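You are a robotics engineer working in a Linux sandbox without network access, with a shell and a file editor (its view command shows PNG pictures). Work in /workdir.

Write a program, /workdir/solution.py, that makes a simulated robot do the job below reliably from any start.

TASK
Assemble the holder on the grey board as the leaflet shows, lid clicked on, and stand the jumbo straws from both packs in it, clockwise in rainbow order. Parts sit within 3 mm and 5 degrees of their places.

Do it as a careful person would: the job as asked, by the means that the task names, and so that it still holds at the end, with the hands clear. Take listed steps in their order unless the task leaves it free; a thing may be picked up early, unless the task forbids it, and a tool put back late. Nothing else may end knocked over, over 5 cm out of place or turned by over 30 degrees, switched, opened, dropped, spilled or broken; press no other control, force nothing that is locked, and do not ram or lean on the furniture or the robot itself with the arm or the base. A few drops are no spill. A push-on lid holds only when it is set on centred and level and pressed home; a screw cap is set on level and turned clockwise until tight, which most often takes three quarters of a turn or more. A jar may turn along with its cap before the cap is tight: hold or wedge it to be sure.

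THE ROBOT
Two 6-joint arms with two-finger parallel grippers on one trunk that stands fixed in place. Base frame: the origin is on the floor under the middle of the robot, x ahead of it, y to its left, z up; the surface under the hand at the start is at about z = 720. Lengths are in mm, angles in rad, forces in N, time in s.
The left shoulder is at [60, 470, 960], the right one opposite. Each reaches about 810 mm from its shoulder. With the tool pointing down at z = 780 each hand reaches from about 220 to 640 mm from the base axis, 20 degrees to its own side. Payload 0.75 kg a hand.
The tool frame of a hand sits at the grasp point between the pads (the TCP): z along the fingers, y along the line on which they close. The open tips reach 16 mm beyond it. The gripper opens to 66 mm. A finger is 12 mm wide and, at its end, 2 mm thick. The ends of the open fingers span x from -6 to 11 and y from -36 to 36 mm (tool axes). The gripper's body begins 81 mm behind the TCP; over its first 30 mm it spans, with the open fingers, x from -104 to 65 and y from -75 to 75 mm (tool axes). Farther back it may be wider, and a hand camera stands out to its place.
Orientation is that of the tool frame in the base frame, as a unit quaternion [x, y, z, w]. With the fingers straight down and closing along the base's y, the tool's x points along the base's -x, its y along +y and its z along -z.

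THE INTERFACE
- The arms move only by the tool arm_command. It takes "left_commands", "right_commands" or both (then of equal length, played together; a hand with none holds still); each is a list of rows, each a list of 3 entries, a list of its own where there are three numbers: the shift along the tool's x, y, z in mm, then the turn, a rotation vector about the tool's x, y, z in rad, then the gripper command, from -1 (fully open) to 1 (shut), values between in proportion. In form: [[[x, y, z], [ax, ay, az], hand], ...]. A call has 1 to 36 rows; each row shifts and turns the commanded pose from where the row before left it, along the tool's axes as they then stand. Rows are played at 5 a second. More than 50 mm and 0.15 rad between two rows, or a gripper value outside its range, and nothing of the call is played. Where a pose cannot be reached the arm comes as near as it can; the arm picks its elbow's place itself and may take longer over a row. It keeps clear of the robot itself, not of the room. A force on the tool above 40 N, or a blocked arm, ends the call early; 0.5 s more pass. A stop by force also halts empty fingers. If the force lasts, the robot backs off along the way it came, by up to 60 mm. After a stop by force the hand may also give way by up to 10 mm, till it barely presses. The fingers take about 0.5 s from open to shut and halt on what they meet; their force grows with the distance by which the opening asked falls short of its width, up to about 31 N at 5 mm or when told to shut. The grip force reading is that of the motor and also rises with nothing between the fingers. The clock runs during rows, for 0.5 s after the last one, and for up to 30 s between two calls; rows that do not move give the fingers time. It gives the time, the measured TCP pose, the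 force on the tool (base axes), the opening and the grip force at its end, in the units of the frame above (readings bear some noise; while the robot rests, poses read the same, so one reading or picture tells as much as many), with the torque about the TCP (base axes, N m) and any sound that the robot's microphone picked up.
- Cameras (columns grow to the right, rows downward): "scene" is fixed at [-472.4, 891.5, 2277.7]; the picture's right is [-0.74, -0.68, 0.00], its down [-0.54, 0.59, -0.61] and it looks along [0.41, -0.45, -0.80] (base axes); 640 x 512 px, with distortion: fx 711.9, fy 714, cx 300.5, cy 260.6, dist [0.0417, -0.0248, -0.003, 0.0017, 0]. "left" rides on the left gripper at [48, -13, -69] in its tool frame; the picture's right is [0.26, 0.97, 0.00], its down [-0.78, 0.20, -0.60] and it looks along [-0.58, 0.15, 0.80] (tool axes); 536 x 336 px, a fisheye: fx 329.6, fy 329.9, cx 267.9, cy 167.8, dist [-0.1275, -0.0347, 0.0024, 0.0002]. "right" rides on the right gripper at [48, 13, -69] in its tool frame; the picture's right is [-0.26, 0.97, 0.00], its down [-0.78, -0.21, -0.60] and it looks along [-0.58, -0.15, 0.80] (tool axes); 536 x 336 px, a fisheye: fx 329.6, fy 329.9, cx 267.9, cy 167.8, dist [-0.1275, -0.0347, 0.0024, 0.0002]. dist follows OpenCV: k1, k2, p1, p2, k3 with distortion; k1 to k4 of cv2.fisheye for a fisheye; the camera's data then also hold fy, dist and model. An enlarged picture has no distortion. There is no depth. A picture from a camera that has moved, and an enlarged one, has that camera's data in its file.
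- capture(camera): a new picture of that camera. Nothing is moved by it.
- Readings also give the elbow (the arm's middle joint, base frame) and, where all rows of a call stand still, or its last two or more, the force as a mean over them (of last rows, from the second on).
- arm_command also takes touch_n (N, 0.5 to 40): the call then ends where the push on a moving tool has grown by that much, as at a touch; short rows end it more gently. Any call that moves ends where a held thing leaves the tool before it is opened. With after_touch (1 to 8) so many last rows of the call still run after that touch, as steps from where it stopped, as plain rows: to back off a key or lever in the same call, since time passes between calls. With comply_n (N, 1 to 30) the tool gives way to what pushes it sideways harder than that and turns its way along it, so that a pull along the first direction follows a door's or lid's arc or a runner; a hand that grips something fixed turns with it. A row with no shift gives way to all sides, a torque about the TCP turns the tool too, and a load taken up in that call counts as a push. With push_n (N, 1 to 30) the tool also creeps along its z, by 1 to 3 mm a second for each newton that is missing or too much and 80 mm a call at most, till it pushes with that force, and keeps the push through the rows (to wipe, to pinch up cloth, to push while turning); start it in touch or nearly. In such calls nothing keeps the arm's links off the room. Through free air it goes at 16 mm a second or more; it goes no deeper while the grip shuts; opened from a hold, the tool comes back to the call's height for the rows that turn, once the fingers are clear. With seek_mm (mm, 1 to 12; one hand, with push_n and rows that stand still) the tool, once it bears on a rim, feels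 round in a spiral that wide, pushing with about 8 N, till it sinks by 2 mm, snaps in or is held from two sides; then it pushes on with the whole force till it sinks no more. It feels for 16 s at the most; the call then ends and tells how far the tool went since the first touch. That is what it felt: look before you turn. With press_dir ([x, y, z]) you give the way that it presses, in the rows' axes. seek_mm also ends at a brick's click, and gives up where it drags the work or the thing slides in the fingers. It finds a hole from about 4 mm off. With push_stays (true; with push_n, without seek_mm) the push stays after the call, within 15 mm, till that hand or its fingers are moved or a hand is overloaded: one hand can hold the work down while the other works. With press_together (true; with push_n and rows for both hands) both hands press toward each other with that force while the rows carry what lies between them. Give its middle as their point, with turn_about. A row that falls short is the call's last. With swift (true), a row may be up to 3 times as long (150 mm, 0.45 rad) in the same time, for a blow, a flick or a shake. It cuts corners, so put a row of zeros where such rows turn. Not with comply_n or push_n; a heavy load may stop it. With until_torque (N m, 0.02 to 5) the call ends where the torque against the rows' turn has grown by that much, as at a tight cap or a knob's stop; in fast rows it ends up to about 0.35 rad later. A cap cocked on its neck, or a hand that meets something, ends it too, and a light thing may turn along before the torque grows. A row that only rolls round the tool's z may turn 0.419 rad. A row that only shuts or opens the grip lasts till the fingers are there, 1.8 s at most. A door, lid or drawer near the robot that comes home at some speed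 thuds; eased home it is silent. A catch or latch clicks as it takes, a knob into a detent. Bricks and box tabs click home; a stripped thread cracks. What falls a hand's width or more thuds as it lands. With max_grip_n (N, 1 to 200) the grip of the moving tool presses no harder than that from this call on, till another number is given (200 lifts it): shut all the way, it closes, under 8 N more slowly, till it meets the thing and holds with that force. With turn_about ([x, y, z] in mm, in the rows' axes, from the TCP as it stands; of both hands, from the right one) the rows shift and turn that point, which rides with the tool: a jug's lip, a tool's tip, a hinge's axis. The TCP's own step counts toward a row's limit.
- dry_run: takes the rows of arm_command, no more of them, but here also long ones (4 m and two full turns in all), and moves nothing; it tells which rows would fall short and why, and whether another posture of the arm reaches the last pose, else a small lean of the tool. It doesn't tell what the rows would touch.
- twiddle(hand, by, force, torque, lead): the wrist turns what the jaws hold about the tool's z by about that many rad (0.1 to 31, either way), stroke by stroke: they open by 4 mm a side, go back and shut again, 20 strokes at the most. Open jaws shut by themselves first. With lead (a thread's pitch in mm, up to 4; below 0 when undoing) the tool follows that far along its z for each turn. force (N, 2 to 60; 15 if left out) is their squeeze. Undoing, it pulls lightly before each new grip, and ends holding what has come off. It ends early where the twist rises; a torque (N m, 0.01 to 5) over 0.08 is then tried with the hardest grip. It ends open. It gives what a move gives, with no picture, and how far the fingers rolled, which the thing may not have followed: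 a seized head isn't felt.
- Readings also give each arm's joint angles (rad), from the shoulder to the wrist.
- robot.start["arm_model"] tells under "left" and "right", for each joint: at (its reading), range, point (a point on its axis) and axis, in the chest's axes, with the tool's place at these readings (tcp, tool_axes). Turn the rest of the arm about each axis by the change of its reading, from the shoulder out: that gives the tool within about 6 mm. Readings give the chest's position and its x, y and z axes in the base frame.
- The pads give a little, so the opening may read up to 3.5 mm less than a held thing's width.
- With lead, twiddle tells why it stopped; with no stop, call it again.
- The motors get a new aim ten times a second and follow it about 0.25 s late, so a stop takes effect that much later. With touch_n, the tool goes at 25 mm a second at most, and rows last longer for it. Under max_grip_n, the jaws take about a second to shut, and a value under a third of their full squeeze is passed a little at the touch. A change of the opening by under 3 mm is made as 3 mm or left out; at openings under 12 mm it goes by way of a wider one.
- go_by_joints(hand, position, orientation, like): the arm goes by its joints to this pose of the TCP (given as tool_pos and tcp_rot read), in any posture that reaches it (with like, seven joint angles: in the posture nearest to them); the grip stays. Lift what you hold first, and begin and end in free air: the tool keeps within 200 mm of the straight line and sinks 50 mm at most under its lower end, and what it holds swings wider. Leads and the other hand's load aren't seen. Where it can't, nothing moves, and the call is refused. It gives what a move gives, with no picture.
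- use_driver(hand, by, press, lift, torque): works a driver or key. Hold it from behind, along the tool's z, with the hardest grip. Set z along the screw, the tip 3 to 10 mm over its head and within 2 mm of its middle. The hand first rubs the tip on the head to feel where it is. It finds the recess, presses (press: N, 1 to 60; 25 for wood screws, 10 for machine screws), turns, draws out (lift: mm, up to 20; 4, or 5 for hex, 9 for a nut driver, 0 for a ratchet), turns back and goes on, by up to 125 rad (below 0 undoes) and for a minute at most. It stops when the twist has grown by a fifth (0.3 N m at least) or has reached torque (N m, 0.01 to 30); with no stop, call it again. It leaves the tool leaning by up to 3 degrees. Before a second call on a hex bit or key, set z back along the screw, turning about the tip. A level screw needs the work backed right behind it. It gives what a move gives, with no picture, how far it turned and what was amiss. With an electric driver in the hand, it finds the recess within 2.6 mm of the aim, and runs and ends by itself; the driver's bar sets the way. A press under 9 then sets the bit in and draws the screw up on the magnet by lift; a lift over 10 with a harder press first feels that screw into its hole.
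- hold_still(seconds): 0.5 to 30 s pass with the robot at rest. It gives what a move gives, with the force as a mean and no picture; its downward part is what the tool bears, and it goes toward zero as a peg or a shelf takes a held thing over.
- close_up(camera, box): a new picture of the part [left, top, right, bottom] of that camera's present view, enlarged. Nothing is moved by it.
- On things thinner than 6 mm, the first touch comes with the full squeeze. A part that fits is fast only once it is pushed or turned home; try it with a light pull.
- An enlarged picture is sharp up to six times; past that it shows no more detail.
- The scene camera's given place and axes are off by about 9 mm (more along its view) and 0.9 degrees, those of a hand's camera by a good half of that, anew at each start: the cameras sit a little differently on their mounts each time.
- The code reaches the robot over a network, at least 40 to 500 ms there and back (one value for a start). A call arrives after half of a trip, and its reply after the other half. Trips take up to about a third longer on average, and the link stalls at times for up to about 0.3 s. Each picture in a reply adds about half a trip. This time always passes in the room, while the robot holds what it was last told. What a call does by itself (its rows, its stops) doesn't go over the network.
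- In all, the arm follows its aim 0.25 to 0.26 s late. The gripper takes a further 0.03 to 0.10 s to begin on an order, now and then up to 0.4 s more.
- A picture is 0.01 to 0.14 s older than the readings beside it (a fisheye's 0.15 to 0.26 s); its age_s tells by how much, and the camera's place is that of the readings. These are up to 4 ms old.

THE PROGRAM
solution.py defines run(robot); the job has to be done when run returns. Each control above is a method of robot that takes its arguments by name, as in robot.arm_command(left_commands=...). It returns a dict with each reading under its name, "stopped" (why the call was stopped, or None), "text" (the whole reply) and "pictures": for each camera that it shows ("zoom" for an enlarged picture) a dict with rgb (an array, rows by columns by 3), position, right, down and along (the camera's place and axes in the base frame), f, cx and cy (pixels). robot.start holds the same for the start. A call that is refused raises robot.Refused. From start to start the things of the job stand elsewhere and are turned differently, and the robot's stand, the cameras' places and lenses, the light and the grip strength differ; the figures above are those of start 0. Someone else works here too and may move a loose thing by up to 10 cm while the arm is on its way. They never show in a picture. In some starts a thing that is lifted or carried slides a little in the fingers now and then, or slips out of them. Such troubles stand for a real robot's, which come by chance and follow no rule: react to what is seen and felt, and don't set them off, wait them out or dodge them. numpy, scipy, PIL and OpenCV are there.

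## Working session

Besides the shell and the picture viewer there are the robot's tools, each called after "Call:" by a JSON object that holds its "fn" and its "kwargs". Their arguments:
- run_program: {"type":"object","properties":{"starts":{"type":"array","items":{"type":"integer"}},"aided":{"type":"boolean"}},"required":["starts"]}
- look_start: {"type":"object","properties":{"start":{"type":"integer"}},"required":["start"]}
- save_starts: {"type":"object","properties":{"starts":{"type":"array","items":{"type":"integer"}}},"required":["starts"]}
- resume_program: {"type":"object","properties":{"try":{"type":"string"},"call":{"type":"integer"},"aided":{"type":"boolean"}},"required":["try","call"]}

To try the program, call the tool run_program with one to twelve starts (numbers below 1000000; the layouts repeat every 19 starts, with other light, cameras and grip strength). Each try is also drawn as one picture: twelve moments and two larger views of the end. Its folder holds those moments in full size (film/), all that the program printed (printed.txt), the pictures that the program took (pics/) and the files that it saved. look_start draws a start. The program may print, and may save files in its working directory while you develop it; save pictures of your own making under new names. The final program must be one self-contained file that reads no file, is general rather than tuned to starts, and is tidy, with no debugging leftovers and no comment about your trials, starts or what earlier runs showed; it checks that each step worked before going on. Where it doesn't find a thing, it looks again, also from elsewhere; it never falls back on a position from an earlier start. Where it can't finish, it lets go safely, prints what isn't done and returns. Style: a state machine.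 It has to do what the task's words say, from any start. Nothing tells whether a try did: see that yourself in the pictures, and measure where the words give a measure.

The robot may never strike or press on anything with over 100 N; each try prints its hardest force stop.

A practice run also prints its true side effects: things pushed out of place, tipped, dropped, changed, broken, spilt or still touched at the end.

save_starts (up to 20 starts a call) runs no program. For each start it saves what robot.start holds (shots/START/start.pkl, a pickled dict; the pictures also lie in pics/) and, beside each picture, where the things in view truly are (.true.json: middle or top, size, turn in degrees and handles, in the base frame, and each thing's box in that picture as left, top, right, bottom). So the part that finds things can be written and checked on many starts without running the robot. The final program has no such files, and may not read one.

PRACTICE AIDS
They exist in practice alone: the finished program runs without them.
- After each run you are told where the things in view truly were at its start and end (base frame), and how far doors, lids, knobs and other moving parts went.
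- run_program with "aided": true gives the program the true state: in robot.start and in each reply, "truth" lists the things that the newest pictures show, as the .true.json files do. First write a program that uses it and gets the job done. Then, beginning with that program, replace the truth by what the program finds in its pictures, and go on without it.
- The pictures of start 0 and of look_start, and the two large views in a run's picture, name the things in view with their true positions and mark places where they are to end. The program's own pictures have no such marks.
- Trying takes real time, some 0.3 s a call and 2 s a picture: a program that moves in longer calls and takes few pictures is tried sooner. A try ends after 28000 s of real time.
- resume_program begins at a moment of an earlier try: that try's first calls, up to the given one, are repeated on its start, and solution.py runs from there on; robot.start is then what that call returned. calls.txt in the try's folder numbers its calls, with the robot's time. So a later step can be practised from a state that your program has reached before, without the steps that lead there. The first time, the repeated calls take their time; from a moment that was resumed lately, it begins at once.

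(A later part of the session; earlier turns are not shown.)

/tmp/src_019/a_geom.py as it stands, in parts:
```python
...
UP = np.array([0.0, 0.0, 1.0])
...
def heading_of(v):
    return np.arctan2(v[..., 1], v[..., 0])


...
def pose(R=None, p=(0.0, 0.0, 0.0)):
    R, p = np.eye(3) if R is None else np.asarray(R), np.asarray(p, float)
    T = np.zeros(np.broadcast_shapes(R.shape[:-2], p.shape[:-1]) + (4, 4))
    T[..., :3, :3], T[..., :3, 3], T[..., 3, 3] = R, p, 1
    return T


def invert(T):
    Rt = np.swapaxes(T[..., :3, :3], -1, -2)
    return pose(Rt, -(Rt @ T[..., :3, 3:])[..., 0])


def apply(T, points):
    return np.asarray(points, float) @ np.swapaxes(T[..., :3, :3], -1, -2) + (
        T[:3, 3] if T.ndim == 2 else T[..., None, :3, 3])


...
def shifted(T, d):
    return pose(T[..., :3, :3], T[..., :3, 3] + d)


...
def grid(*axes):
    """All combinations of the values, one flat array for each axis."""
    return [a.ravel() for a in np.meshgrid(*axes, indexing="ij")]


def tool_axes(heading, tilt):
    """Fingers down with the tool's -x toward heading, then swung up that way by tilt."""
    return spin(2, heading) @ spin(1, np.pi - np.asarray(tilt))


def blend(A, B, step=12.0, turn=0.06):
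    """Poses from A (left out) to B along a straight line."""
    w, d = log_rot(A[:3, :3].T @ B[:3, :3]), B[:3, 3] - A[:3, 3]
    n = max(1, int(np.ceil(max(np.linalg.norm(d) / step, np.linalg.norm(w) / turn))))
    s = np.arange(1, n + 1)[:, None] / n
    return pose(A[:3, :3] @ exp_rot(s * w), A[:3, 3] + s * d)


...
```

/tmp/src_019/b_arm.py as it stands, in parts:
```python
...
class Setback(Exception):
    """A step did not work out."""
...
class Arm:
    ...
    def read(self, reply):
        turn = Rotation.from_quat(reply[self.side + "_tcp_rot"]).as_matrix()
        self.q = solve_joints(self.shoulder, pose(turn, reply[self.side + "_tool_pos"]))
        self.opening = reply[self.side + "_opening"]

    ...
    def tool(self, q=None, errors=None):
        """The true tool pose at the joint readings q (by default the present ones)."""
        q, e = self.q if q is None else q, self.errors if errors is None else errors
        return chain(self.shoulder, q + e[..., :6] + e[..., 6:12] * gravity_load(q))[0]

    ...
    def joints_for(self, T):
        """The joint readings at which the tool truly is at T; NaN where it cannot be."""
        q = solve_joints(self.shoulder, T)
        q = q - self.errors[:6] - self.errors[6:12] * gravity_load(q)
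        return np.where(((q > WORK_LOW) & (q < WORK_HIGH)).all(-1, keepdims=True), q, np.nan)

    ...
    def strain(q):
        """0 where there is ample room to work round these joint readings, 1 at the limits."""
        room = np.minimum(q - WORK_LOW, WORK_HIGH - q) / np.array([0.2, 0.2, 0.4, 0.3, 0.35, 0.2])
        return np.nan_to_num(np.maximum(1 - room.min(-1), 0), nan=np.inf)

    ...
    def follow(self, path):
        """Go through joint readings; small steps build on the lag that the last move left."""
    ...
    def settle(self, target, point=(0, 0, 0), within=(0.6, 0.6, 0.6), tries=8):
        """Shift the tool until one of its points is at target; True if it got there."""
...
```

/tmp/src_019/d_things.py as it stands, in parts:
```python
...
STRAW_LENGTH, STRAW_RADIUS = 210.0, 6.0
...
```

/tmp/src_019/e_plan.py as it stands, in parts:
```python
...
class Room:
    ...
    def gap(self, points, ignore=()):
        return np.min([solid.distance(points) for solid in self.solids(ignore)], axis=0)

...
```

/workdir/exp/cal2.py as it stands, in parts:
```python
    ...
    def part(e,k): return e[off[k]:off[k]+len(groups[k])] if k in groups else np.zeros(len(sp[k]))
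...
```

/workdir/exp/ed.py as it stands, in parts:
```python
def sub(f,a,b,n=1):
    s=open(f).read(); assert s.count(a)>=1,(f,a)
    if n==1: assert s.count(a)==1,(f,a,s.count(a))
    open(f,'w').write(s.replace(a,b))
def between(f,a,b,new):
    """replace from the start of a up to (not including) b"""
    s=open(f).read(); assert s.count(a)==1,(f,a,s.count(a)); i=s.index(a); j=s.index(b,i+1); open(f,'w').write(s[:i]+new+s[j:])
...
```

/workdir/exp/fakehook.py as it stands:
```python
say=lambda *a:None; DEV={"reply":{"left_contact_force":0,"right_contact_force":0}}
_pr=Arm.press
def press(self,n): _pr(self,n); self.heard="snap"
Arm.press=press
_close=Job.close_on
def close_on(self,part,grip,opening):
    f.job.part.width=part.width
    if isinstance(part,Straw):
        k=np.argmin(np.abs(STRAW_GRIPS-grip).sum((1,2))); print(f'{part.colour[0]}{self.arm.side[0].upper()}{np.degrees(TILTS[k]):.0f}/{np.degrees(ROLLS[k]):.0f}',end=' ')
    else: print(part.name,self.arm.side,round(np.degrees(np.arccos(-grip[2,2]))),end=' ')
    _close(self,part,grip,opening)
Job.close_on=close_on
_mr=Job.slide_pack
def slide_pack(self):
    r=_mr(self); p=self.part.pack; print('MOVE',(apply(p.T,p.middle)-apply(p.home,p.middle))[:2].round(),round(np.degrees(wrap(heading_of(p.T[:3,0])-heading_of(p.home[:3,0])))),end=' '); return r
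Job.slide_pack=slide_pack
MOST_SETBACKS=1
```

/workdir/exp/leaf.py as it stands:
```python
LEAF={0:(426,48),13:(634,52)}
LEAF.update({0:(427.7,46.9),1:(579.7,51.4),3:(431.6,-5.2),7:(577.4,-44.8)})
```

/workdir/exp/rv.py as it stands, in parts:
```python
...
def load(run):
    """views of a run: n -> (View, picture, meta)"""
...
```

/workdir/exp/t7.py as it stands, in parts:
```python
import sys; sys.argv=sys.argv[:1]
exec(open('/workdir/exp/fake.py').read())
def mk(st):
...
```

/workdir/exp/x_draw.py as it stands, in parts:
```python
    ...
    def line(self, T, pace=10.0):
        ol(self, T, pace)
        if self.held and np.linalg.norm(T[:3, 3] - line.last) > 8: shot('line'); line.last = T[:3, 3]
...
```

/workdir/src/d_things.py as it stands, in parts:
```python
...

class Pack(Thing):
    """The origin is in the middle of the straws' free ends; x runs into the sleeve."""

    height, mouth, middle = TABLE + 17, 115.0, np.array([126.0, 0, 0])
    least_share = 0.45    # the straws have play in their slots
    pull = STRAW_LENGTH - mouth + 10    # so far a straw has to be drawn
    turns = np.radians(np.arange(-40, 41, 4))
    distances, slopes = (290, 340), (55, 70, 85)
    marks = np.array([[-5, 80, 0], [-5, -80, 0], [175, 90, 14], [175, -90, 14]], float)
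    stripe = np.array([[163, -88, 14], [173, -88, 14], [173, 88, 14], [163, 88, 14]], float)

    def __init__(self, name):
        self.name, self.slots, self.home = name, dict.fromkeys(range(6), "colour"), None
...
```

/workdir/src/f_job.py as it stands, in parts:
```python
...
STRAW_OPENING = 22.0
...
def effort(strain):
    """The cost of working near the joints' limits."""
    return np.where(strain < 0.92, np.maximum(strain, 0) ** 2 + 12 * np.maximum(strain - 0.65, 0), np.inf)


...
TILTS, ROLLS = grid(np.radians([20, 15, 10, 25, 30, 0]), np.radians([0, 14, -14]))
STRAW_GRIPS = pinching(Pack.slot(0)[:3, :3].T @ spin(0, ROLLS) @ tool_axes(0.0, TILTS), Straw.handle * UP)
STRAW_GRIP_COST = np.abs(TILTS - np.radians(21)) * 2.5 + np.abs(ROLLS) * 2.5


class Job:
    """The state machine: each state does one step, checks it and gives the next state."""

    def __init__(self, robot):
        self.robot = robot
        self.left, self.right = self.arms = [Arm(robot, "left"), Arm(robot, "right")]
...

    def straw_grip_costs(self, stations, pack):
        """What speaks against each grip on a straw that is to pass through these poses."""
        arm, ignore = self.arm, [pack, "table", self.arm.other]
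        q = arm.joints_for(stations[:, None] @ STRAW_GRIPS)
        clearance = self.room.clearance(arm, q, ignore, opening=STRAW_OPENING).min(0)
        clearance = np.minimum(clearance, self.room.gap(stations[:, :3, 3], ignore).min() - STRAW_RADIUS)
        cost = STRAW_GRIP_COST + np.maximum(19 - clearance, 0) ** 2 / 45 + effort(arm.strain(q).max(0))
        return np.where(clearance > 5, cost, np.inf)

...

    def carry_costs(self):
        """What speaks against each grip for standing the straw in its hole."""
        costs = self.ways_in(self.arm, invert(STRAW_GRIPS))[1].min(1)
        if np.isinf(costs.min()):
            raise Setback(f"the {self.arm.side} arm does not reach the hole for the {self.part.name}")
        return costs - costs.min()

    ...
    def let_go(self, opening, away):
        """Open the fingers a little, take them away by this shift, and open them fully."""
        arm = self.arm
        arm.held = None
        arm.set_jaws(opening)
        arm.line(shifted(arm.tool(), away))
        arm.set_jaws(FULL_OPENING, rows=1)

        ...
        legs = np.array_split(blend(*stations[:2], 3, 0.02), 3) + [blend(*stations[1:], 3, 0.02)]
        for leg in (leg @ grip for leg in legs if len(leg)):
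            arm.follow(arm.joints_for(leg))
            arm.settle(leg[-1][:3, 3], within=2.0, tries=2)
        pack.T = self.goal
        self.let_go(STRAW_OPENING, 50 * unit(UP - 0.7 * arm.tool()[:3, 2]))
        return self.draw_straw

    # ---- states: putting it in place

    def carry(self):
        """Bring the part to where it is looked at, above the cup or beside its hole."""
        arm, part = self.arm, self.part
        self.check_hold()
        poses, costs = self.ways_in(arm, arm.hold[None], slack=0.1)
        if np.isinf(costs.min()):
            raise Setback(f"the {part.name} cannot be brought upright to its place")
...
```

View /tmp/m.png

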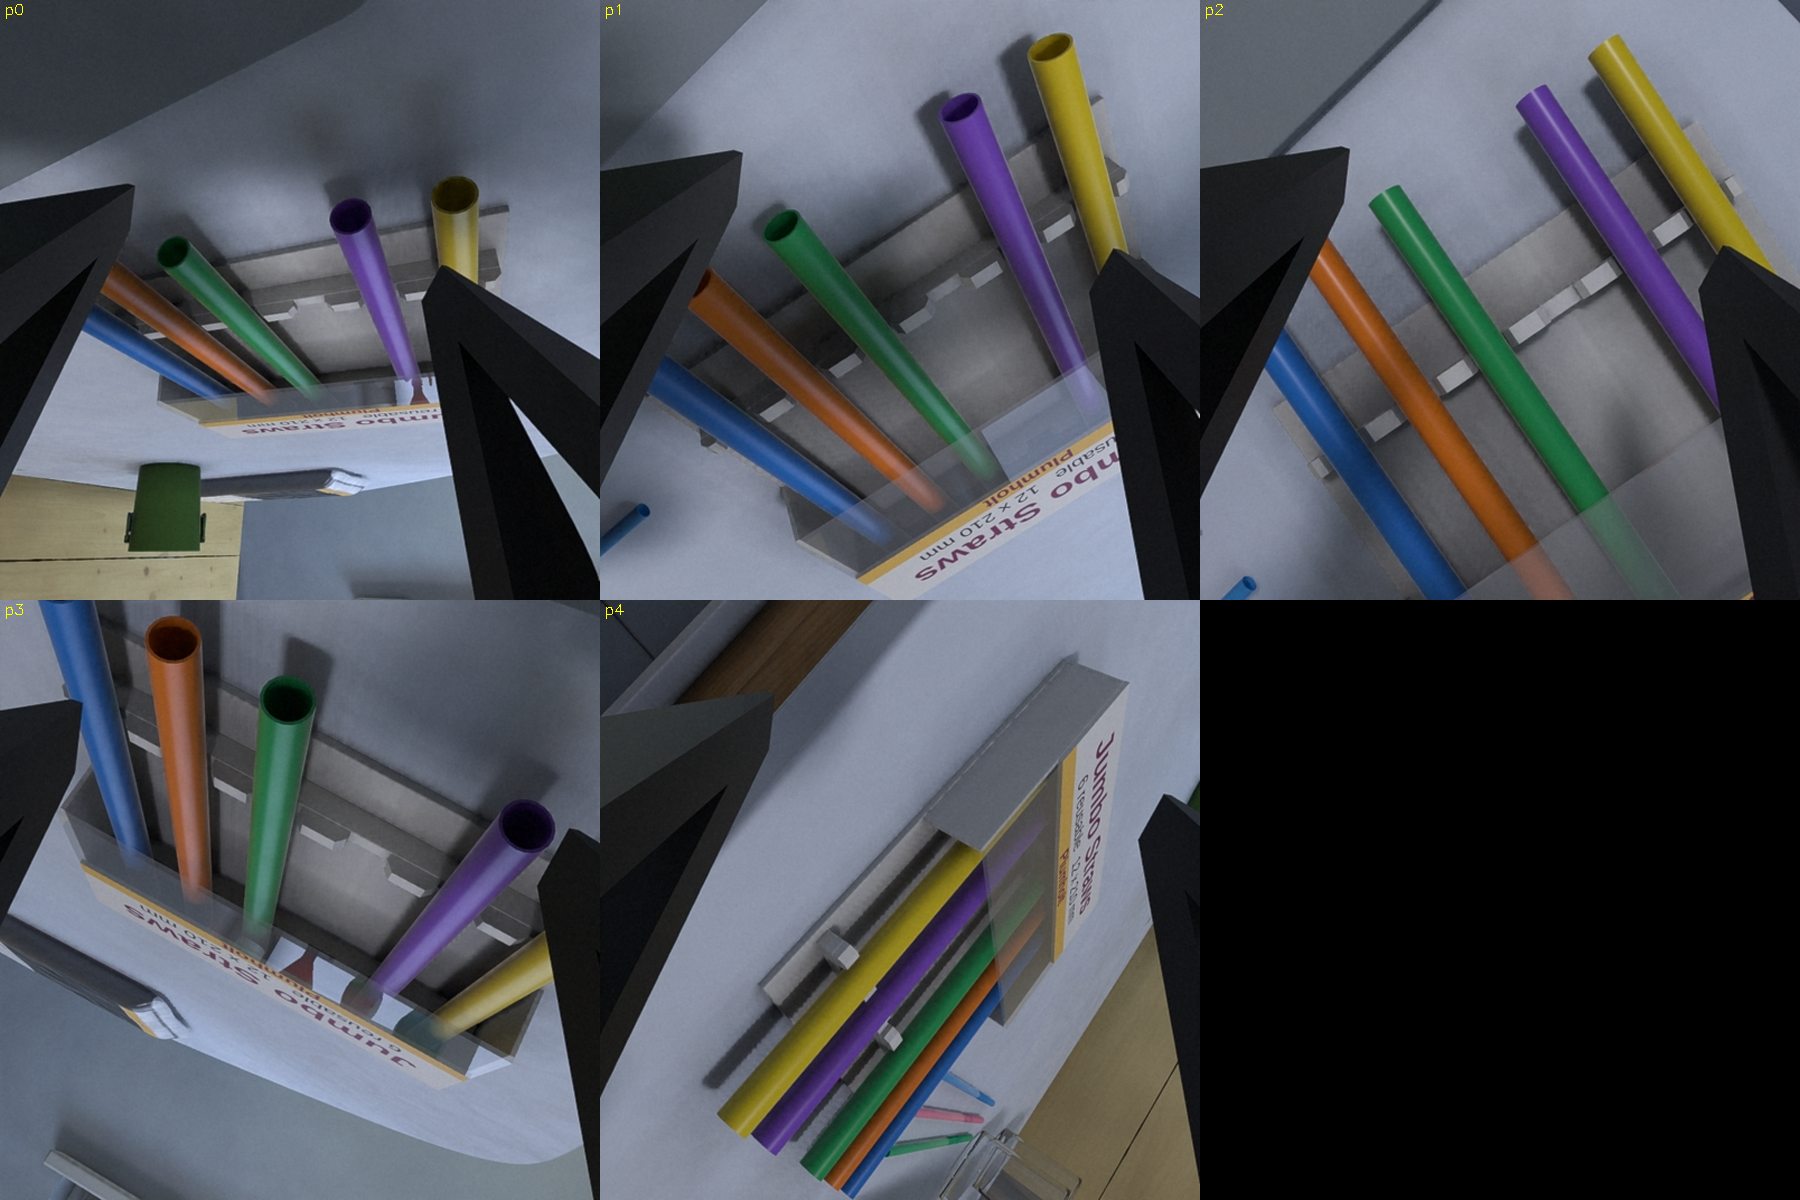

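```bash
cd /workdir; cat fk.sh; cat exp/fake.py 2>/dev/null | head -80; cat > /tmp/rect.py <<'E'
import pickle,numpy as np,cv2
V=pickle.load(open('/workdir/runs/021_start2/pk.pkl','rb'))
def rect(k,origin,ux,uy,W,H,s=10):
    _,f,c,cam=[v for v in V if v[0]==k][0]
    im=cv2.imread(f'/workdir/runs/021_start2/p{k}.png')
    a,b=np.meshgrid(np.arange(W*s)/s,np.arange(H*s)/s)
    P=np.array(origin)+a[...,None]*np.array(ux)+b[...,None]*np.array(uy)
    X=(P-cam[:3,3])@cam[:3,:3]; u=X[...,:2]/X[...,2:]*f+c
    o=cv2.remap(im,u.astype('f4'),None,cv2.INTER_CUBIC); o=np.clip(o*1.6,0,255).astype('u1')
    for i in range(0,W,5):
        cv2.line(o,(i*s,0),(i*s,8),(0,255,255),1)
        if i%10==0: cv2.putText(o,'%d'%(np.array(origin)@np.abs(ux)+i*sum(ux)),(i*s,20),0,.4,(0,255,255),1)
    for j in range(0,H,5):
        cv2.line(o,(0,j*s),(W*s,j*s),(0,255,255),1) if j%5==0 and 0 else cv2.line(o,(0,j*s),(12,j*s),(0,255,255),1)
        cv2.putText(o,'%d'%(np.array(origin)@np.abs(uy)+j*sum(uy)),(14,j*s+4),0,.4,(0,255,255),1)
    return o
a=rect(2,[25,-50,-2],[0,1,0],[1,0,0],145,45)
b=rect(0,[47,-50,10],[0,1,0],[0,0,-1],145,30)
c=rect(3,[47,-50,10],[0,1,0],[0,0,-1],145,30)
cv2.imwrite('/tmp/m.png',np.vstack([a,b,c]))
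for v in V: print(v[0],v[3][:3,3].round())
E
python /tmp/rect.py
```

```text
#!/bin/bash
cd /workdir; export OMP_NUM_THREADS=1
python exp/fake.py 1 13 0 2 3 4 5 6 7 8 > /tmp/f1.txt 2>&1 &
python exp/fake.py 12 9 10 11 14 15 16 17 18 > /tmp/f2.txt 2>&1; wait; cat /tmp/f1.txt /tmp/f2.txt | grep -v "^Setback" | sed 's/\([a-z][LR]\)20\/0 /./g' | cut -c1-330 | paste - - | sed 's/calls.*rows//'
"""A kinematic stand-in with perfect vision, to test planning: fake.py start [start...]"""
import pickle,sys,glob,time,os,traceback
exec(open('/workdir/exp/lay.py').read().split("if __name__")[0])
for f in sorted(glob.glob('/workdir/src/[a-f]_*.py')): exec(compile(open(f).read(),f,'exec'))
np.set_printoptions(precision=1,suppress=True,linewidth=200)
SOFTNESS*=0; SAG*=0; DRAG*=0; DRAG_PER_LOAD*=0
VERB=os.environ.get('V')
class Fake:
    class Refused(Exception): pass
    def __init__(s,st):
        s.start=pickle.load(open(f'/workdir/shots/{st}/start.pkl','rb')); s.r=dict(s.start); s.n=0; s.pics=0; s.rows=0
        s.T={a:pose(Rotation.from_quat(s.r[a+'_tcp_rot']).as_matrix(),s.r[a+'_tool_pos']) for a in ('left','right')}
        s.mount={a:invert(s.T[a])@camera_pose(s.start['pictures'][a]) for a in s.T}
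    def rep(s):
        s.n+=1
        for a,T in s.T.items(): s.r[a+'_tcp_rot']=Rotation.from_matrix(T[:3,:3]).as_quat(); s.r[a+'_tool_pos']=T[:3,3].copy(); s.r[a+'_mean force']=[0,0,0]
        return dict(s.r)
    def arm_command(s,**k):
        for a in s.T:
            for d,w,g in k.get(a+'_commands',[]):
                assert np.linalg.norm(d)<=50 and np.linalg.norm(w)<=.15 and -1<=g<=1
                s.T[a]=s.T[a]@twist(np.r_[w,d]); s.rows+=1
                s.r[a+'_opening']=(1-g)*33 if g<1 else s.job.part.width-1
        return s.rep()
    def go_by_joints(s,hand,position,orientation,**k): s.T[hand]=pose(Rotation.from_quat(orientation).as_matrix(),position); return s.rep()
    def hold_still(s,seconds): return s.rep()
    def close_up(s,camera,box):
        r=s.rep(); s.pics+=1; C=s.T[camera]@s.mount[camera]
        r['pictures']={'zoom':dict(rgb=np.zeros((16,16,3),'u1'),f=20.,cx=8,cy=8,position=C[:3,3],right=C[:3,0],down=C[:3,1],along=C[:3,2])}; return r
def truth(st):
    T=things(st); cup=cup_of(T); W={}
    W['cup']=upright(cup[0],cup[1],831,-1.57); W['lid']=upright(cup[0],cup[1]+137,Lid.height,-1.57); W['insert']=upright(cup[0],cup[1]-135,734,-1.57)
    lf=LEAF.get(st,cup[:2]+[100,-5]); W['leaflet']=upright(lf[0],lf[1],720,0)
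    for sg,n in ((1,'left pack'),(-1,'right pack')):
        S=sorted([t for t in T if t['name']=='jumbo straw' and sg*(t['centre'][1]-cup[1])>0],key=lambda t:t['centre'][0])
        a=np.radians(S[0]['yaw']); c=np.mean([t['centre'] for t in S],0)-105*level(a); W[n]=upright(*c,a)
    return W
LEAF={}
if os.path.exists('/workdir/exp/leaf.py'): exec(open('/workdir/exp/leaf.py').read())
class F: pass
def mkfit(T): f=F(); f.T=T; f.weight=np.diag([1e6]*3+[50]*3); f.share=1; f.count=100; f.doubt=lambda p:0; return f
def spot(self,view,guess,reach,spread,cyl=()):
    job=view.arm.robot.job
    if job.part is not None or self.name not in W: return mkfit(guess)
    return mkfit(W[self.name]) if np.linalg.norm((W[self.name]-guess)[:2,3])<reach else None
Thing.spot=spot
Thing.track=lambda self,view,guesses,*a: mkfit(guesses[len(guesses)//2])
def name_colours(self,view,T): self.slots=dict(enumerate('blue orange green red purple yellow'.split() if 'left' in self.name else 'green red blue yellow purple orange'.split()))
Pack.name_colours=name_colours
Fit=lambda views,model,guess,*a,**k: mkfit(guess)
sweep=lambda view,model,starts,*a,**k:(starts[1 if len(starts)==24 else len(starts)//2],1.0)
_si=Setback.__init__
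def si(self,*a): _si(self,*a); print('   SETBACK',f.job.part and f.job.part.name,*a)
Setback.__init__=si
if os.path.exists('/workdir/exp/fakehook.py'): exec(open('/workdir/exp/fakehook.py').read())
for st in map(int,sys.argv[1:]):
    W=truth(st); f=Fake(st); t=time.time(); f.job=Job(f)
    try: f.job.run()
    except Exception: print(traceback.format_exc()[-900:])
    print(st,f.n,'calls',f.pics,'pics',f.rows,'rows',round(time.time()-t),'s',flush=True)
0 [-121.   62.   84.]
1 [-92.  12. 142.]
2 [ 44.   2. 201.]
3 [-151.   21.   87.]
4 [ 18. 273.  99.]
```

View /tmp/m.png

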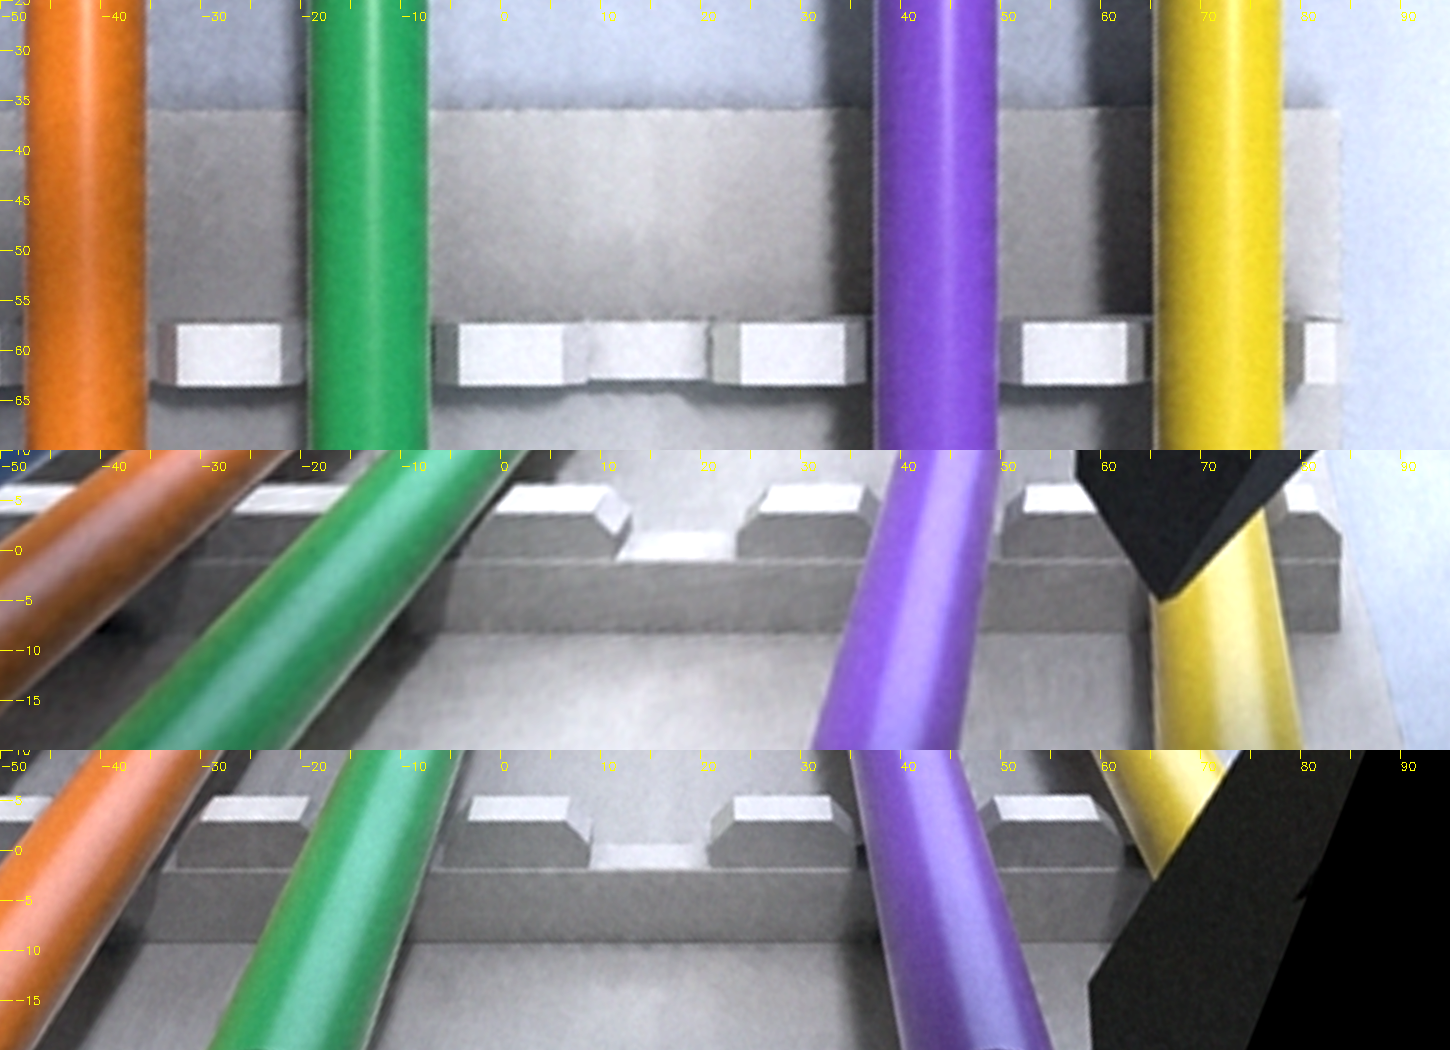

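```bash
cd /workdir; cat exp/fakehook.py; cat /tmp/f1.txt /tmp/f2.txt | cut -c1-260 | head -40
```

```text
say=lambda *a:None; DEV={"reply":{"left_contact_force":0,"right_contact_force":0}}
_pr=Arm.press
def press(self,n): _pr(self,n); self.heard="snap"
Arm.press=press
_close=Job.close_on
def close_on(self,part,grip,opening):
    f.job.part.width=part.width
    if isinstance(part,Straw):
        k=np.argmin(np.abs(STRAW_GRIPS-grip).sum((1,2))); print(f'{part.colour[0]}{self.arm.side[0].upper()}{np.degrees(TILTS[k]):.0f}/{np.degrees(ROLLS[k]):.0f}',end=' ')
    else: print(part.name,self.arm.side,round(np.degrees(np.arccos(-grip[2,2]))),end=' ')
    _close(self,part,grip,opening)
Job.close_on=close_on
_mr=Job.slide_pack
def slide_pack(self):
    r=_mr(self); p=self.part.pack; print('MOVE',(apply(p.T,p.middle)-apply(p.home,p.middle))[:2].round(),round(np.degrees(wrap(heading_of(p.T[:3,0])-heading_of(p.home[:3,0])))),end=' '); return r
Job.slide_pack=slide_pack
MOST_SETBACKS=1
insert right 30 lid left 5 rL0/0 gR10/0 MOVE [-30. -30.] 28 rR20/0 oL0/0 oR10/14 yL20/0 yR15/0 gL0/0 gR20/0 bL0/0 bR20/0 pL15/0 pR20/14 MOVE [-30. -20.] 24 pR15/14 Done.
1 708 calls 134 pics 3703 rows 30 s
insert right 40 lid left 10 rL15/0 gR0/0 MOVE [-40. -30.] 32 rR20/0 oL10/0 oR10/14 yL20/0 yR15/0 gL10/0 gR20/0 bL10/-14 bR20/0 pL20/0 pR20/14 MOVE [-40. -20.] 28 pR15/14 Done.
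13 708 calls 134 pics 3737 rows 30 s
insert left 10 lid left 0 rL20/0 oR20/0 MOVE [-30. -10.] 24 rR20/0 gL20/0 MOVE [-20.   0.] -8 oL20/0 oR20/14 yL20/14 yR20/0 gL20/0 gR20/-14 bL20/-14 bR20/0 pL20/0 pR20/0 Done.
0 713 calls 134 pics 3748 rows 35 s
insert left 30 lid left 5 rL15/-14 rR20/0 oL0/0 oR10/14 yL20/0 yR10/0 gL0/0 gR20/0 bL0/-14 bR20/0 pL20/0 pR15/14 Done.
2 672 calls 130 pics 3629 rows 19 s
insert right 0 lid left 0 rL20/0 rR0/0 gL20/0 MOVE [-10.   0.] -8 oL20/0 bR20/0 MOVE [-30. -20.] 24 oR20/0 yL20/14 yR20/0 gL20/0 gR15/-14 bL20/-14 bR20/0 pL20/0 pR20/0 Done.
3 713 calls 134 pics 3684 rows 32 s
insert right 15 lid left 30 rL0/-14 rR15/0 yL20/0 MOVE [-30.  20.] -24 oL15/0 bR20/0 MOVE [-20. -20.] 16 oR20/0 yL20/0 yR20/0 gL20/0 gR20/0 bL20/-14 bR20/0 pL20/0 pR20/0 Done.
4 713 calls 134 pics 3843 rows 24 s
insert right 20 lid left 0 rL20/0 rR15/0 oL20/0 bR20/0 MOVE [-30. -20.] 20 oR20/0 yL20/0 yR20/0 gL20/0 gR20/0 bL20/0 bR20/0 pL20/0 pR20/0 Done.
5 689 calls 132 pics 3637 rows 25 s
insert right 0 lid left 0 rL20/0 gR20/0 MOVE [-30. -20.] 20 rR20/0 gL20/0 MOVE [-20.  20.] -12 oL20/0 bR20/0 MOVE [-40. -20.] 28 oR20/14 yL20/14 yR20/0 gL20/0 bR20/0 MOVE [-30. -20.] 20 gR20/0 bL20/-14 bR20/0 pL20/0 pR20/14 Done.
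6 750 calls 138 pics 3768 rows 47 s
insert right 10 lid left 25 rL0/0 rR20/0 oL0/-14 oR20/14 yL15/0 yR20/0 gL0/0 gR20/0 pL20/0 MOVE [-20.  30.] -20 bL20/0 bR20/0 pL20/0 pR20/0 Done.
7 691 calls 132 pics 3670 rows 23 s
insert left 10 lid left 0 rL20/0 rR10/0 oL20/0 gR20/0 MOVE [-30. -20.] 24 oR20/0 yL20/0 yR20/0 gL20/0 gR20/0 bL20/0 bR20/0 pL20/0 pR20/0 Done.
8 691 calls 132 pics 3674 rows 26 s
insert right 0 lid left 20 rL0/0 gR25/14 MOVE [-30. -20.] 24 rR20/0 pL20/0 MOVE [-20.  30.] -20 oL20/0 yR20/0 MOVE [-60. -30.] 32 oR20/0 yL20/0 yR20/0 gL20/0 gR20/0 bL15/0 bR20/0 pL20/0 pR0/14 MOVE [-30. -20.] 24 pR20/14 Done.
12 744 calls 138 pics 3882 rows 43 s
insert right 0 lid left 0 rL15/0 rR0/-14 gL20/0 MOVE [-20.   0.] -12 oL20/0 oR20/0 yL20/14 yR20/0 gL20/0 bR20/0 MOVE [ 0. -0.] -16 gR20/0 bL20/-14 bR20/0 pL20/0 pR20/14 Done.
9 712 calls 134 pics 3661 rows 32 s
insert left 0 lid left 0 pL20/0 MOVE [-20.  20.] -12 rL20/0 rR0/0 oL15/-14 bR10/14 MOVE [-30. -40.] 24 oR15/14 yL20/14 yR20/0 gL20/0 bR20/0 MOVE [-10. -30.] 12 gR20/0 bL10/0 MOVE [-30.  20.] -16 bL20/-14 bR20/0 pL20/14 pR0/14 MOVE [-20. -30.] 16 pR20/14 Done.
10 769 calls 140 pics 3864 rows 48 s
insert right 0 lid left 0 rL15/0 MOVE [-20.  20.] -20 rL20/0 rR0/0 oL15/0 bR20/0 MOVE [-30. -30.] 16 oR20/0 yL20/14 yR20/0 gL20/0 bR20/0 MOVE [-10. -30.] 8 gR20/-14 bL10/0 MOVE [-30.  20.] -24 bL20/-14 bR20/0 pL20/14 pR20/14 Done.
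11 750 calls 138 pics 3764 rows 47 s
insert right 0 lid left 20 rL20/0 rR20/0 oL15/-14 gR20/0 MOVE [-40. -10.] 24 oR25/0 yL20/0 yR20/0 gL15/0 gR20/0 pL20/0 MOVE [-10.  20.] -12 bL20/0 bR20/0 pL20/0 pR20/0 Done.
14 710 calls 134 pics 3781 rows 28 s
insert right 25 lid left 10 rL20/-14 rR15/0 gL20/0 MOVE [-30.   0.] -16 oL20/0 bR20/0 MOVE [-20. -20.] 20 oR20/0 yL20/0 yR20/0 gL20/0 gR20/0 bL20/-14 bR20/0 pL20/0 pR20/0 Done.
15 709 calls 134 pics 3729 rows 27 s
insert right 0 lid right 10 rL20/0 MOVE [-30.  20.] -16 rL20/0 rR10/-14 oL15/0 bR15/0 MOVE [-20. -30.] 16 oR20/0 yL20/14 yR20/0 gL20/0 bR20/0 MOVE [-10. -30.] 8 gR20/-14 bL20/0 MOVE [-30.  20.] -24 bL20/0 bR20/0 pL20/14 MOVE [-30.  20.] -16 pL20/0 pR15/0 Done.
16 771 calls 140 pics 3866 rows 50 s
insert right 20 lid left 15 rL15/-14 rR10/0 pL20/0 MOVE [-20.  20.] -20 oL20/0 bR20/0 MOVE [-30. -20.] 20 oR20/0 yL20/0 yR20/0 gL20/0 gR20/0 bL15/0 bR20/0 pL20/0 pR20/0 Done.
17 708 calls 134 pics 3711 rows 26 s
insert left 0 lid left 0 rL20/0 rR0/0 oL20/0 gR15/0 MOVE [-20. -30.] 20 oR20/14 yL20/14 yR20/0 gL20/0 bR20/0 MOVE [-20. -30.] 12 gR20/-14 bL20/-14 bR20/0 pL20/0 pR20/14 Done.
18 714 calls 134 pics 3842 rows 34 s
```

```bash
cd /workdir; grep -n -A8 "^def tool_axes\|^def grid\|^def blend" src/a_geom.py
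```

```text
89:def grid(*axes):
90-    """All combinations of the values, one flat array for each axis."""
91-    return [a.ravel() for a in np.meshgrid(*axes, indexing="ij")]
92-
93-
94:def tool_axes(heading, tilt):
95-    """Fingers down with the tool's -x toward heading, then swung up that way by tilt."""
96-    return spin(2, heading) @ spin(1, np.pi - np.asarray(tilt))
97-
98-
99:def blend(A, B, step=12.0, turn=0.06):
100-    """Poses from A (left out) to B along a straight line."""
101-    w, d = log_rot(A[:3, :3].T @ B[:3, :3]), B[:3, 3] - A[:3, 3]
102-    n = max(1, int(np.ceil(max(np.linalg.norm(d) / step, np.linalg.norm(w) / turn))))
103-    s = np.arange(1, n + 1)[:, None] / n
104-    return pose(A[:3, :3] @ exp_rot(s * w), A[:3, 3] + s * d)
105-
106-
107-# -------------------------------------------------------------- kinematics
```

```bash
cd /workdir; cat > /tmp/e.py <<'E'
exec(open('/workdir/exp/ed.py').read())
sub(J,'''STRAW_GRIP_COST = np.abs(TILTS - np.radians(21)) * 2.5 + np.abs(ROLLS) * 2.5
''','''STRAW_GRIP_COST = np.abs(TILTS - np.radians(21)) * 2.5 + np.abs(ROLLS) * 2.5
# Ways to pinch a pack's comb with the fingertips, in the frame of a straw: to either side of it,
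# with the tapered fingers leaning away from it, and with the hand either way round.
SIDES, LEANS, FACINGS = grid([-1, 1], np.radians([20, 10, 0, -10, -20]), [-1, 1])
COMB_GRIPS = invert(Pack.slot(2.5)) @ pose(
    tool_axes(-FACINGS * SIDES * np.pi / 2, FACINGS * LEANS),
    Pack.comb + np.outer(SIDES * (15 + 12 * np.tan(np.radians(21) - LEANS)), [0, 1, 0])) @ pose(p=-16 * UP)
''')
between(J,'    def straw_grip_costs','    def carry_costs','''    def grip_costs(self, stations, grips):
        """What speaks against each of some grips at a straw of the pack, which passes through these poses."""
        arm, ignore = self.arm, [self.part.pack, "table", self.arm.other]
        q = arm.joints_for(stations[:, None] @ grips)
        clearance = self.room.clearance(arm, q, ignore, opening=STRAW_OPENING).min(0)
        clearance = np.minimum(clearance, self.room.gap(stations[:, :3, 3], ignore).min() - STRAW_RADIUS)
        return np.where(clearance > 5, np.maximum(19 - clearance, 0) ** 2 / 45 + effort(arm.strain(q).max(0)), np.inf)

    def draw_costs(self, T, way=Pack.pull):
        """What speaks against each grip for drawing a straw that lies at T by so many mm."""
        out = shifted(T, -way * T[:3, 2])
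        stations = np.array([shifted(T, 50 * UP), T, (T + out) / 2, out, shifted(out, 50 * UP)])
        return STRAW_GRIP_COST + self.grip_costs(stations, STRAW_GRIPS)

''')
between(J,'    def slide_pack','    # ---- states: putting it in place','''    def slide_pack(self):
        """Slide the pack to its goal by its comb, pinched in an empty slot or else at one end."""
        arm, pack, middle = self.arm, self.part.pack, pose(p=Pack.middle)
        self.slides += 1
        stations, costs = np.array([shifted(pack.T, 60 * UP), pack.T, self.goal, shifted(self.goal, 60 * UP)]), {}
        for k in pack.slots:
            at_end = np.abs(k + SIDES - 2.5) > 3
            free = np.where(at_end, LEANS > 0.3, ~np.isin(k + SIDES, list(pack.slots)))
            cost = self.grip_costs(stations @ Pack.slot(k), COMB_GRIPS) + at_end + np.abs(LEANS - 0.1)
            costs[k] = np.where(free, cost, np.inf)
        slot = min(costs, key=lambda k: costs[k].min())
        if np.isinf(costs[slot].min()):
            raise Setback(f"the comb of the {pack.name} cannot be reached")
        comb = Comb(pack, slot)
        self.close_on(comb, COMB_GRIPS[costs[slot].argmin()], STRAW_OPENING)
        grip = invert(pack.T @ middle) @ arm.tool()
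        path = shifted(blend(pack.T @ middle, self.goal @ middle, 3, 0.02) @ grip, 1.5 * UP)
        for leg in np.array_split(path, min(3, len(path))):
            arm.follow(arm.joints_for(leg))
            arm.settle(leg[-1][:3, 3], within=2.0, tries=2)
        pack.T = self.goal
        self.let_go(STRAW_OPENING, -50 * arm.tool()[:3, 2])
        return self.draw_straw

''')
sub(D,'''class Pack(Thing):''','''class Comb(Straw):
    """A pack's comb, as a handle. It is found by the straw beside which it is pinched."""

    width, squeeze = 6.0, 14

    def __init__(self, pack, slot):
        super().__init__(pack.slots[slot], pack)
        self.name, self.T = f"comb of the {pack.name}", pack.T @ pack.slot(slot)


class Pack(Thing):''')
sub(D,'''    least_share = 0.45''','''    comb = np.array([60.0, 0, -10])    # in the comb whose notches hold the straws
    least_share = 0.45''')
E
python /tmp/e.py; grep -n -A6 "^def shifted" src/a_geom.py
python - <<'E'
s=open('/workdir/exp/fakehook.py').read()
s=s.replace("""    f.job.part.width=part.width
    if isinstance(part,Straw):""","""    f.width=part.width
    if isinstance(part,Comb):
        k=np.argmin(np.abs(COMB_GRIPS-grip).sum((1,2))); print(f'COMB{part.slot}{SIDES[k]:+d}/{np.degrees(LEANS[k]):.0f}/{FACINGS[k]}',end=' ')
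    elif isinstance(part,Straw):""")
open('/workdir/exp/fakehook.py','w').write(s)
s=open('/workdir/exp/fake.py').read().replace("s.job.part.width-1","s.width-1"); open('/workdir/exp/fake.py','w').write(s)
E
./fk.sh
```

```text
81:def shifted(T, d):
82-    return pose(T[..., :3, :3], T[..., :3, 3] + d)
83-
84-
85-def upright(x, y, z, yaw=0.0):
86-    return pose(spin(2, yaw), np.stack(np.broadcast_arrays(x, y, z), -1))
87-
insert right 30 lid left 5 rL0/0    SETBACK red straw of the right pack the comb of the right pack cannot be reached	   SETBACK red straw of the right pack the comb of the right pack cannot be reached
Not done: red straw of the right pack, orange straw of the left pack, orange straw of the right pack, yellow straw of the left pack, yellow straw of the right pack, green straw of the left pack, green straw of the right pack, blue straw of the left pack, blue straw of the right pack, purple straw of the left pack, purple straw o	1 233  30 s
insert right 40 lid left 10 rL15/0    SETBACK red straw of the right pack the comb of the right pack cannot be reached	   SETBACK red straw of the right pack the comb of the right pack cannot be reached
Not done: red straw of the right pack, orange straw of the left pack, orange straw of the right pack, yellow straw of the left pack, yellow straw of the right pack, green straw of the left pack, green straw of the right pack, blue straw of the left pack, blue straw of the right pack, purple straw of the left pack, purple straw o	13 233  27 s
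insert left 10 lid left 0 .COMB5+1/20/1 MOVE [-30. -10.] 24 .COMB4-1/10/-1 MOVE [-20.   0.] -8 .oR20/14 yL20/14 ..gR20/-14 bL20/-14 ...Done.	0 712  37 s
insert left 30 lid left 5 rL15/-14 .oL0/0 oR10/14 .yR10/0 gL0/0 .bL0/-14 ..pR15/14 Done.	2 672  21 s
insert right 0 lid left 0 .rR0/0 COMB4-1/10/-1 MOVE [-10.   0.] -8 .COMB0+1/10/-1 MOVE [-30. -20.] 24 .yL20/14 ..gR15/-14 bL20/-14 ...Done.	3 711  33 s
insert right 15 lid left 30 rL0/-14 rR15/0 COMB2+1/10/1 MOVE [-30.  20.] -24 oL15/0 COMB0+1/10/-1 MOVE [-20. -20.] 16 .....bL20/-14 ...Done.	4 711  25 s
insert right 20 lid left 0 .rR15/0 .COMB0+1/10/-1 MOVE [-30. -20.] 20 .........Done.	5 688  26 s
insert right 0 lid left 0 .   SETBACK red straw of the right pack the comb of the right pack cannot be reached	   SETBACK red straw of the right pack the comb of the right pack cannot be reached
Not done: red straw of the right pack, orange straw of the left pack, orange straw of the right pack, yellow straw of the left pack, yellow straw of the right pack, green straw of the left pack, green straw of the right pack, blue straw of the left pack, blue straw of the right pack, purple straw of the left pack, purple straw o	6 238  36 s
insert right 10 lid left 25 rL0/0 .oL0/-14 oR20/14 yL15/0 .gL0/0 .COMB4-1/10/-1 MOVE [-20.  30.] -20 ....Done.	7 690  23 s
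insert left 10 lid left 0 .rR10/0 .COMB0+1/10/-1 MOVE [-30. -20.] 24 .........Done.	8 690  28 s
insert right 0 lid left 20 rL0/0    SETBACK red straw of the right pack the comb of the right pack cannot be reached	   SETBACK red straw of the right pack the comb of the right pack cannot be reached
Not done: red straw of the right pack, orange straw of the left pack, orange straw of the right pack, yellow straw of the left pack, yellow straw of the right pack, green straw of the left pack, green straw of the right pack, blue straw of the left pack, blue straw of the right pack, purple straw of the left pack, purple straw o	12 232  36 s
insert right 0 lid left 0 rL15/0 rR0/-14 COMB4-1/10/-1 MOVE [-20.   0.] -12 ..yL20/14 ..COMB2+1/10/-1 MOVE [ 0. -0.] -16 .bL20/-14 ..pR20/14 Done.	9 710  32 s
insert left 0 lid left 0    SETBACK red straw of the left pack the comb of the left pack cannot be reached	   SETBACK red straw of the left pack the comb of the left pack cannot be reached
Not done: red straw of the left pack, red straw of the right pack, orange straw of the left pack, orange straw of the right pack, yellow straw of the left pack, yellow straw of the right pack, green straw of the left pack, green straw of the right pack, blue straw of the left pack, blue straw of the right pack, purple straw of t	10 199  30 s
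insert right 0 lid left 0    SETBACK red straw of the left pack the comb of the left pack cannot be reached	   SETBACK red straw of the left pack the comb of the left pack cannot be reached
Not done: red straw of the left pack, red straw of the right pack, orange straw of the left pack, orange straw of the right pack, yellow straw of the left pack, yellow straw of the right pack, green straw of the left pack, green straw of the right pack, blue straw of the left pack, blue straw of the right pack, purple straw of t	11 195  31 s
insert right 0 lid left 20 ..oL15/-14 COMB0+1/10/-1 MOVE [-40. -10.] 24 oR25/0 ..gL15/0 .COMB4-1/10/-1 MOVE [-10.  20.] -12 ....Done.	14 708  28 s
insert right 25 lid left 10 rL20/-14 rR15/0 COMB4-1/10/-1 MOVE [-30.   0.] -16 .COMB0+1/10/-1 MOVE [-20. -20.] 20 .....bL20/-14 ...Done.	15 707  28 s
insert right 0 lid right 10    SETBACK red straw of the left pack the comb of the left pack cannot be reached	   SETBACK red straw of the left pack the comb of the left pack cannot be reached
Not done: red straw of the left pack, red straw of the right pack, orange straw of the left pack, orange straw of the right pack, yellow straw of the left pack, yellow straw of the right pack, green straw of the left pack, green straw of the right pack, blue straw of the left pack, blue straw of the right pack, purple straw of t	16 198  31 s
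insert right 20 lid left 15 rL15/-14 rR10/0 COMB4-1/10/-1 MOVE [-20.  20.] -20 .COMB0+1/10/-1 MOVE [-30. -20.] 20 .....bL15/0 ...Done.	17 706  27 s
insert left 0 lid left 0 .rR0/0 .COMB0+1/10/-1 MOVE [-20. -30.] 20 oR20/14 yL20/14 ..COMB0+1/10/-1 MOVE [-20. -30.] 12 gR20/-14 bL20/-14 ..pR20/14 Done.	18 712  34 s
```

```bash
cd /workdir; cp exp/fakehook.py /tmp/fakehook_keep.py; cat >> exp/fakehook.py <<'E'
def slide_pack(self):
    pack=self.part.pack; arm=self.arm
    c=self.draw_costs(self.part.T)+self.carry_costs(); k=c.argmin()
    T=self.part.T; out=shifted(T,-105*T[:3,2]); st=np.array([shifted(T, 50 * UP), T, (T + out) / 2, out, shifted(out, 50 * UP)])
    q=arm.joints_for(st[:,None]@STRAW_GRIPS); ig=[pack,'table',arm.other]
    cl=self.room.clearance(arm,q,ig,opening=22).min(0); sn=arm.strain(q).max(0)
    print('\n',self.part.name,'pack',pack.T[:2,3],'cost',c.min().round(2),'grip',np.degrees([TILTS[k],ROLLS[k]]),'clear',cl[k].round(),'strain',sn[k].round(2),'carry',self.carry_costs()[k].round(2),'goal',(apply(self.goal,pack.middle)-apply(pack.T,pack.middle))[:2], np.degrees(heading_of(self.goal[:3,0])-heading_of(pack.T[:3,0])).round())
    stations=np.array([shifted(pack.T, 60 * UP), pack.T, self.goal, shifted(self.goal, 60 * UP)])
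    for k,s in((0,-1),(5,1)):
        print('   end',k,self.grip_costs(stations@Pack.slot(k),COMB_GRIPS)[SIDES==s], self.room.clearance(arm,arm.joints_for((stations@Pack.slot(k))[:,None]@COMB_GRIPS),ig,opening=22).min(0)[SIDES==s].round())
    return None
Job.slide_pack=slide_pack
E
(OMP_NUM_THREADS=1 python exp/fake.py 1 13 6 12 > /tmp/a.txt & OMP_NUM_THREADS=1 python exp/fake.py 10 11 16 0 > /tmp/b.txt; wait); cat /tmp/a.txt /tmp/b.txt | grep -v "Not done\|calls\|^insert" | cut -c1-200; cp /tmp/fakehook_keep.py exp/fakehook.py
```

```text
 red straw of the right pack pack [ 578.6 -181.1] cost inf grip [20.  0.] clear -inf strain inf carry 0.08 goal [-30. -30.] 28.0
   end 0 [inf inf inf 0.3 inf 0.  inf 0.  inf 0. ] [-inf -inf  90.  90. -inf  82. -inf  69. -inf  61.]
   end 5 [inf inf inf inf inf inf inf inf inf inf] [-inf -inf -inf -inf -inf -inf -inf -inf   1. -inf]
 red straw of the right pack pack [ 600.7 -196.6] cost inf grip [20.  0.] clear -inf strain inf carry 0.21 goal [-40. -30.] 32.0
   end 0 [inf inf 1.5 0.3 inf 0.  inf 0.  inf 0.1] [-inf -inf  86.  86. -inf  82. -inf  75. -inf  67.]
   end 5 [inf inf inf inf inf inf inf inf inf inf] [-inf -inf -inf -inf -inf -inf -inf -inf -inf -inf]
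 red straw of the right pack pack [ 420.1 -234.1] cost inf grip [20.  0.] clear -27.0 strain 0.21 carry 0.02 goal [-30. -20.] 20.0
   end 0 [inf inf inf inf inf 1.5 0.5 0.  0.1 0. ] [-43.  -8. -inf -inf  -6.  17.  14.  32.  36.  47.]
   end 5 [inf inf inf inf inf 0.9 inf 0.2 inf inf] [-70. -25. -54.  -0. -36.  13. -15.  27.   7.  28.]
 red straw of the right pack pack [ 540.5 -280.8] cost inf grip [20.  0.] clear -15.0 strain 0.36 carry 0.0 goal [-30. -20.] 24.0
   end 0 [inf inf 2.6 2.6 0.3 0.  3.1 0.  inf 0. ] [-inf -inf  70.  61.  66.  45.  56.  35.  41.  33.]
   end 5 [inf inf inf inf inf inf inf inf inf inf] [-inf -inf -inf -inf -inf -inf -72. -34. -49. -19.]
 red straw of the left pack pack [369.6 333.3] cost inf grip [20.  0.] clear -6.0 strain 0.0 carry 0.04 goal [-20.  20.] -12.0
   end 0 [inf inf inf inf inf inf inf inf inf inf] [-104.  -inf  -88.  -inf  -69.  -inf  -47.   -6.  -inf  -inf]
   end 5 [inf inf inf inf inf inf inf 2.4 inf 0. ] [-inf -inf -inf -inf -inf -inf -inf   9. -inf  24.]
 red straw of the left pack pack [378.2 229.2] cost inf grip [20.  0.] clear -30.0 strain 0.12 carry 0.04 goal [-20.  20.] -20.0
   end 0 [inf inf inf inf inf inf inf inf inf inf] [-93. -39. -77. -23. -59. -10. -38.   4. -inf -inf]
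   end 5 [inf inf inf inf inf inf 3.3 inf 0.1 0.5] [-43. -41. -inf -inf  -6. -16.   7.  -1.  18.  14.]
 red straw of the left pack pack [380.7 207.9] cost inf grip [20.  0.] clear -24.0 strain 0.23 carry 0.03 goal [-30.  20.] -16.0
   end 0 [inf inf inf inf inf inf inf inf inf inf] [-102.  -47.  -86.  -32.  -67.  -19.  -46.   -4.  -23.   10.]
   end 5 [inf inf inf inf inf inf 3.3 inf 0.  0.3] [-43. -40. -inf -inf  -6. -15.   7.  -0.  18.  15.]
 red straw of the right pack pack [ 401.2 -223.9] cost inf grip [20.  0.] clear -16.0 strain 0.63 carry 0.04 goal [-30. -10.] 24.0
   end 0 [inf inf inf inf inf inf 3.3 inf 0.  0.1] [-43. -39. -23. -27.  -6. -13.   7.   2.  18.  17.]
   end 5 [inf 0.  inf 0.  0.3 0.  0.2 0.2 3.5 3.5] [-17.  25.  -2.  51.  15.  63.  35.  74.  56.  70.]
```

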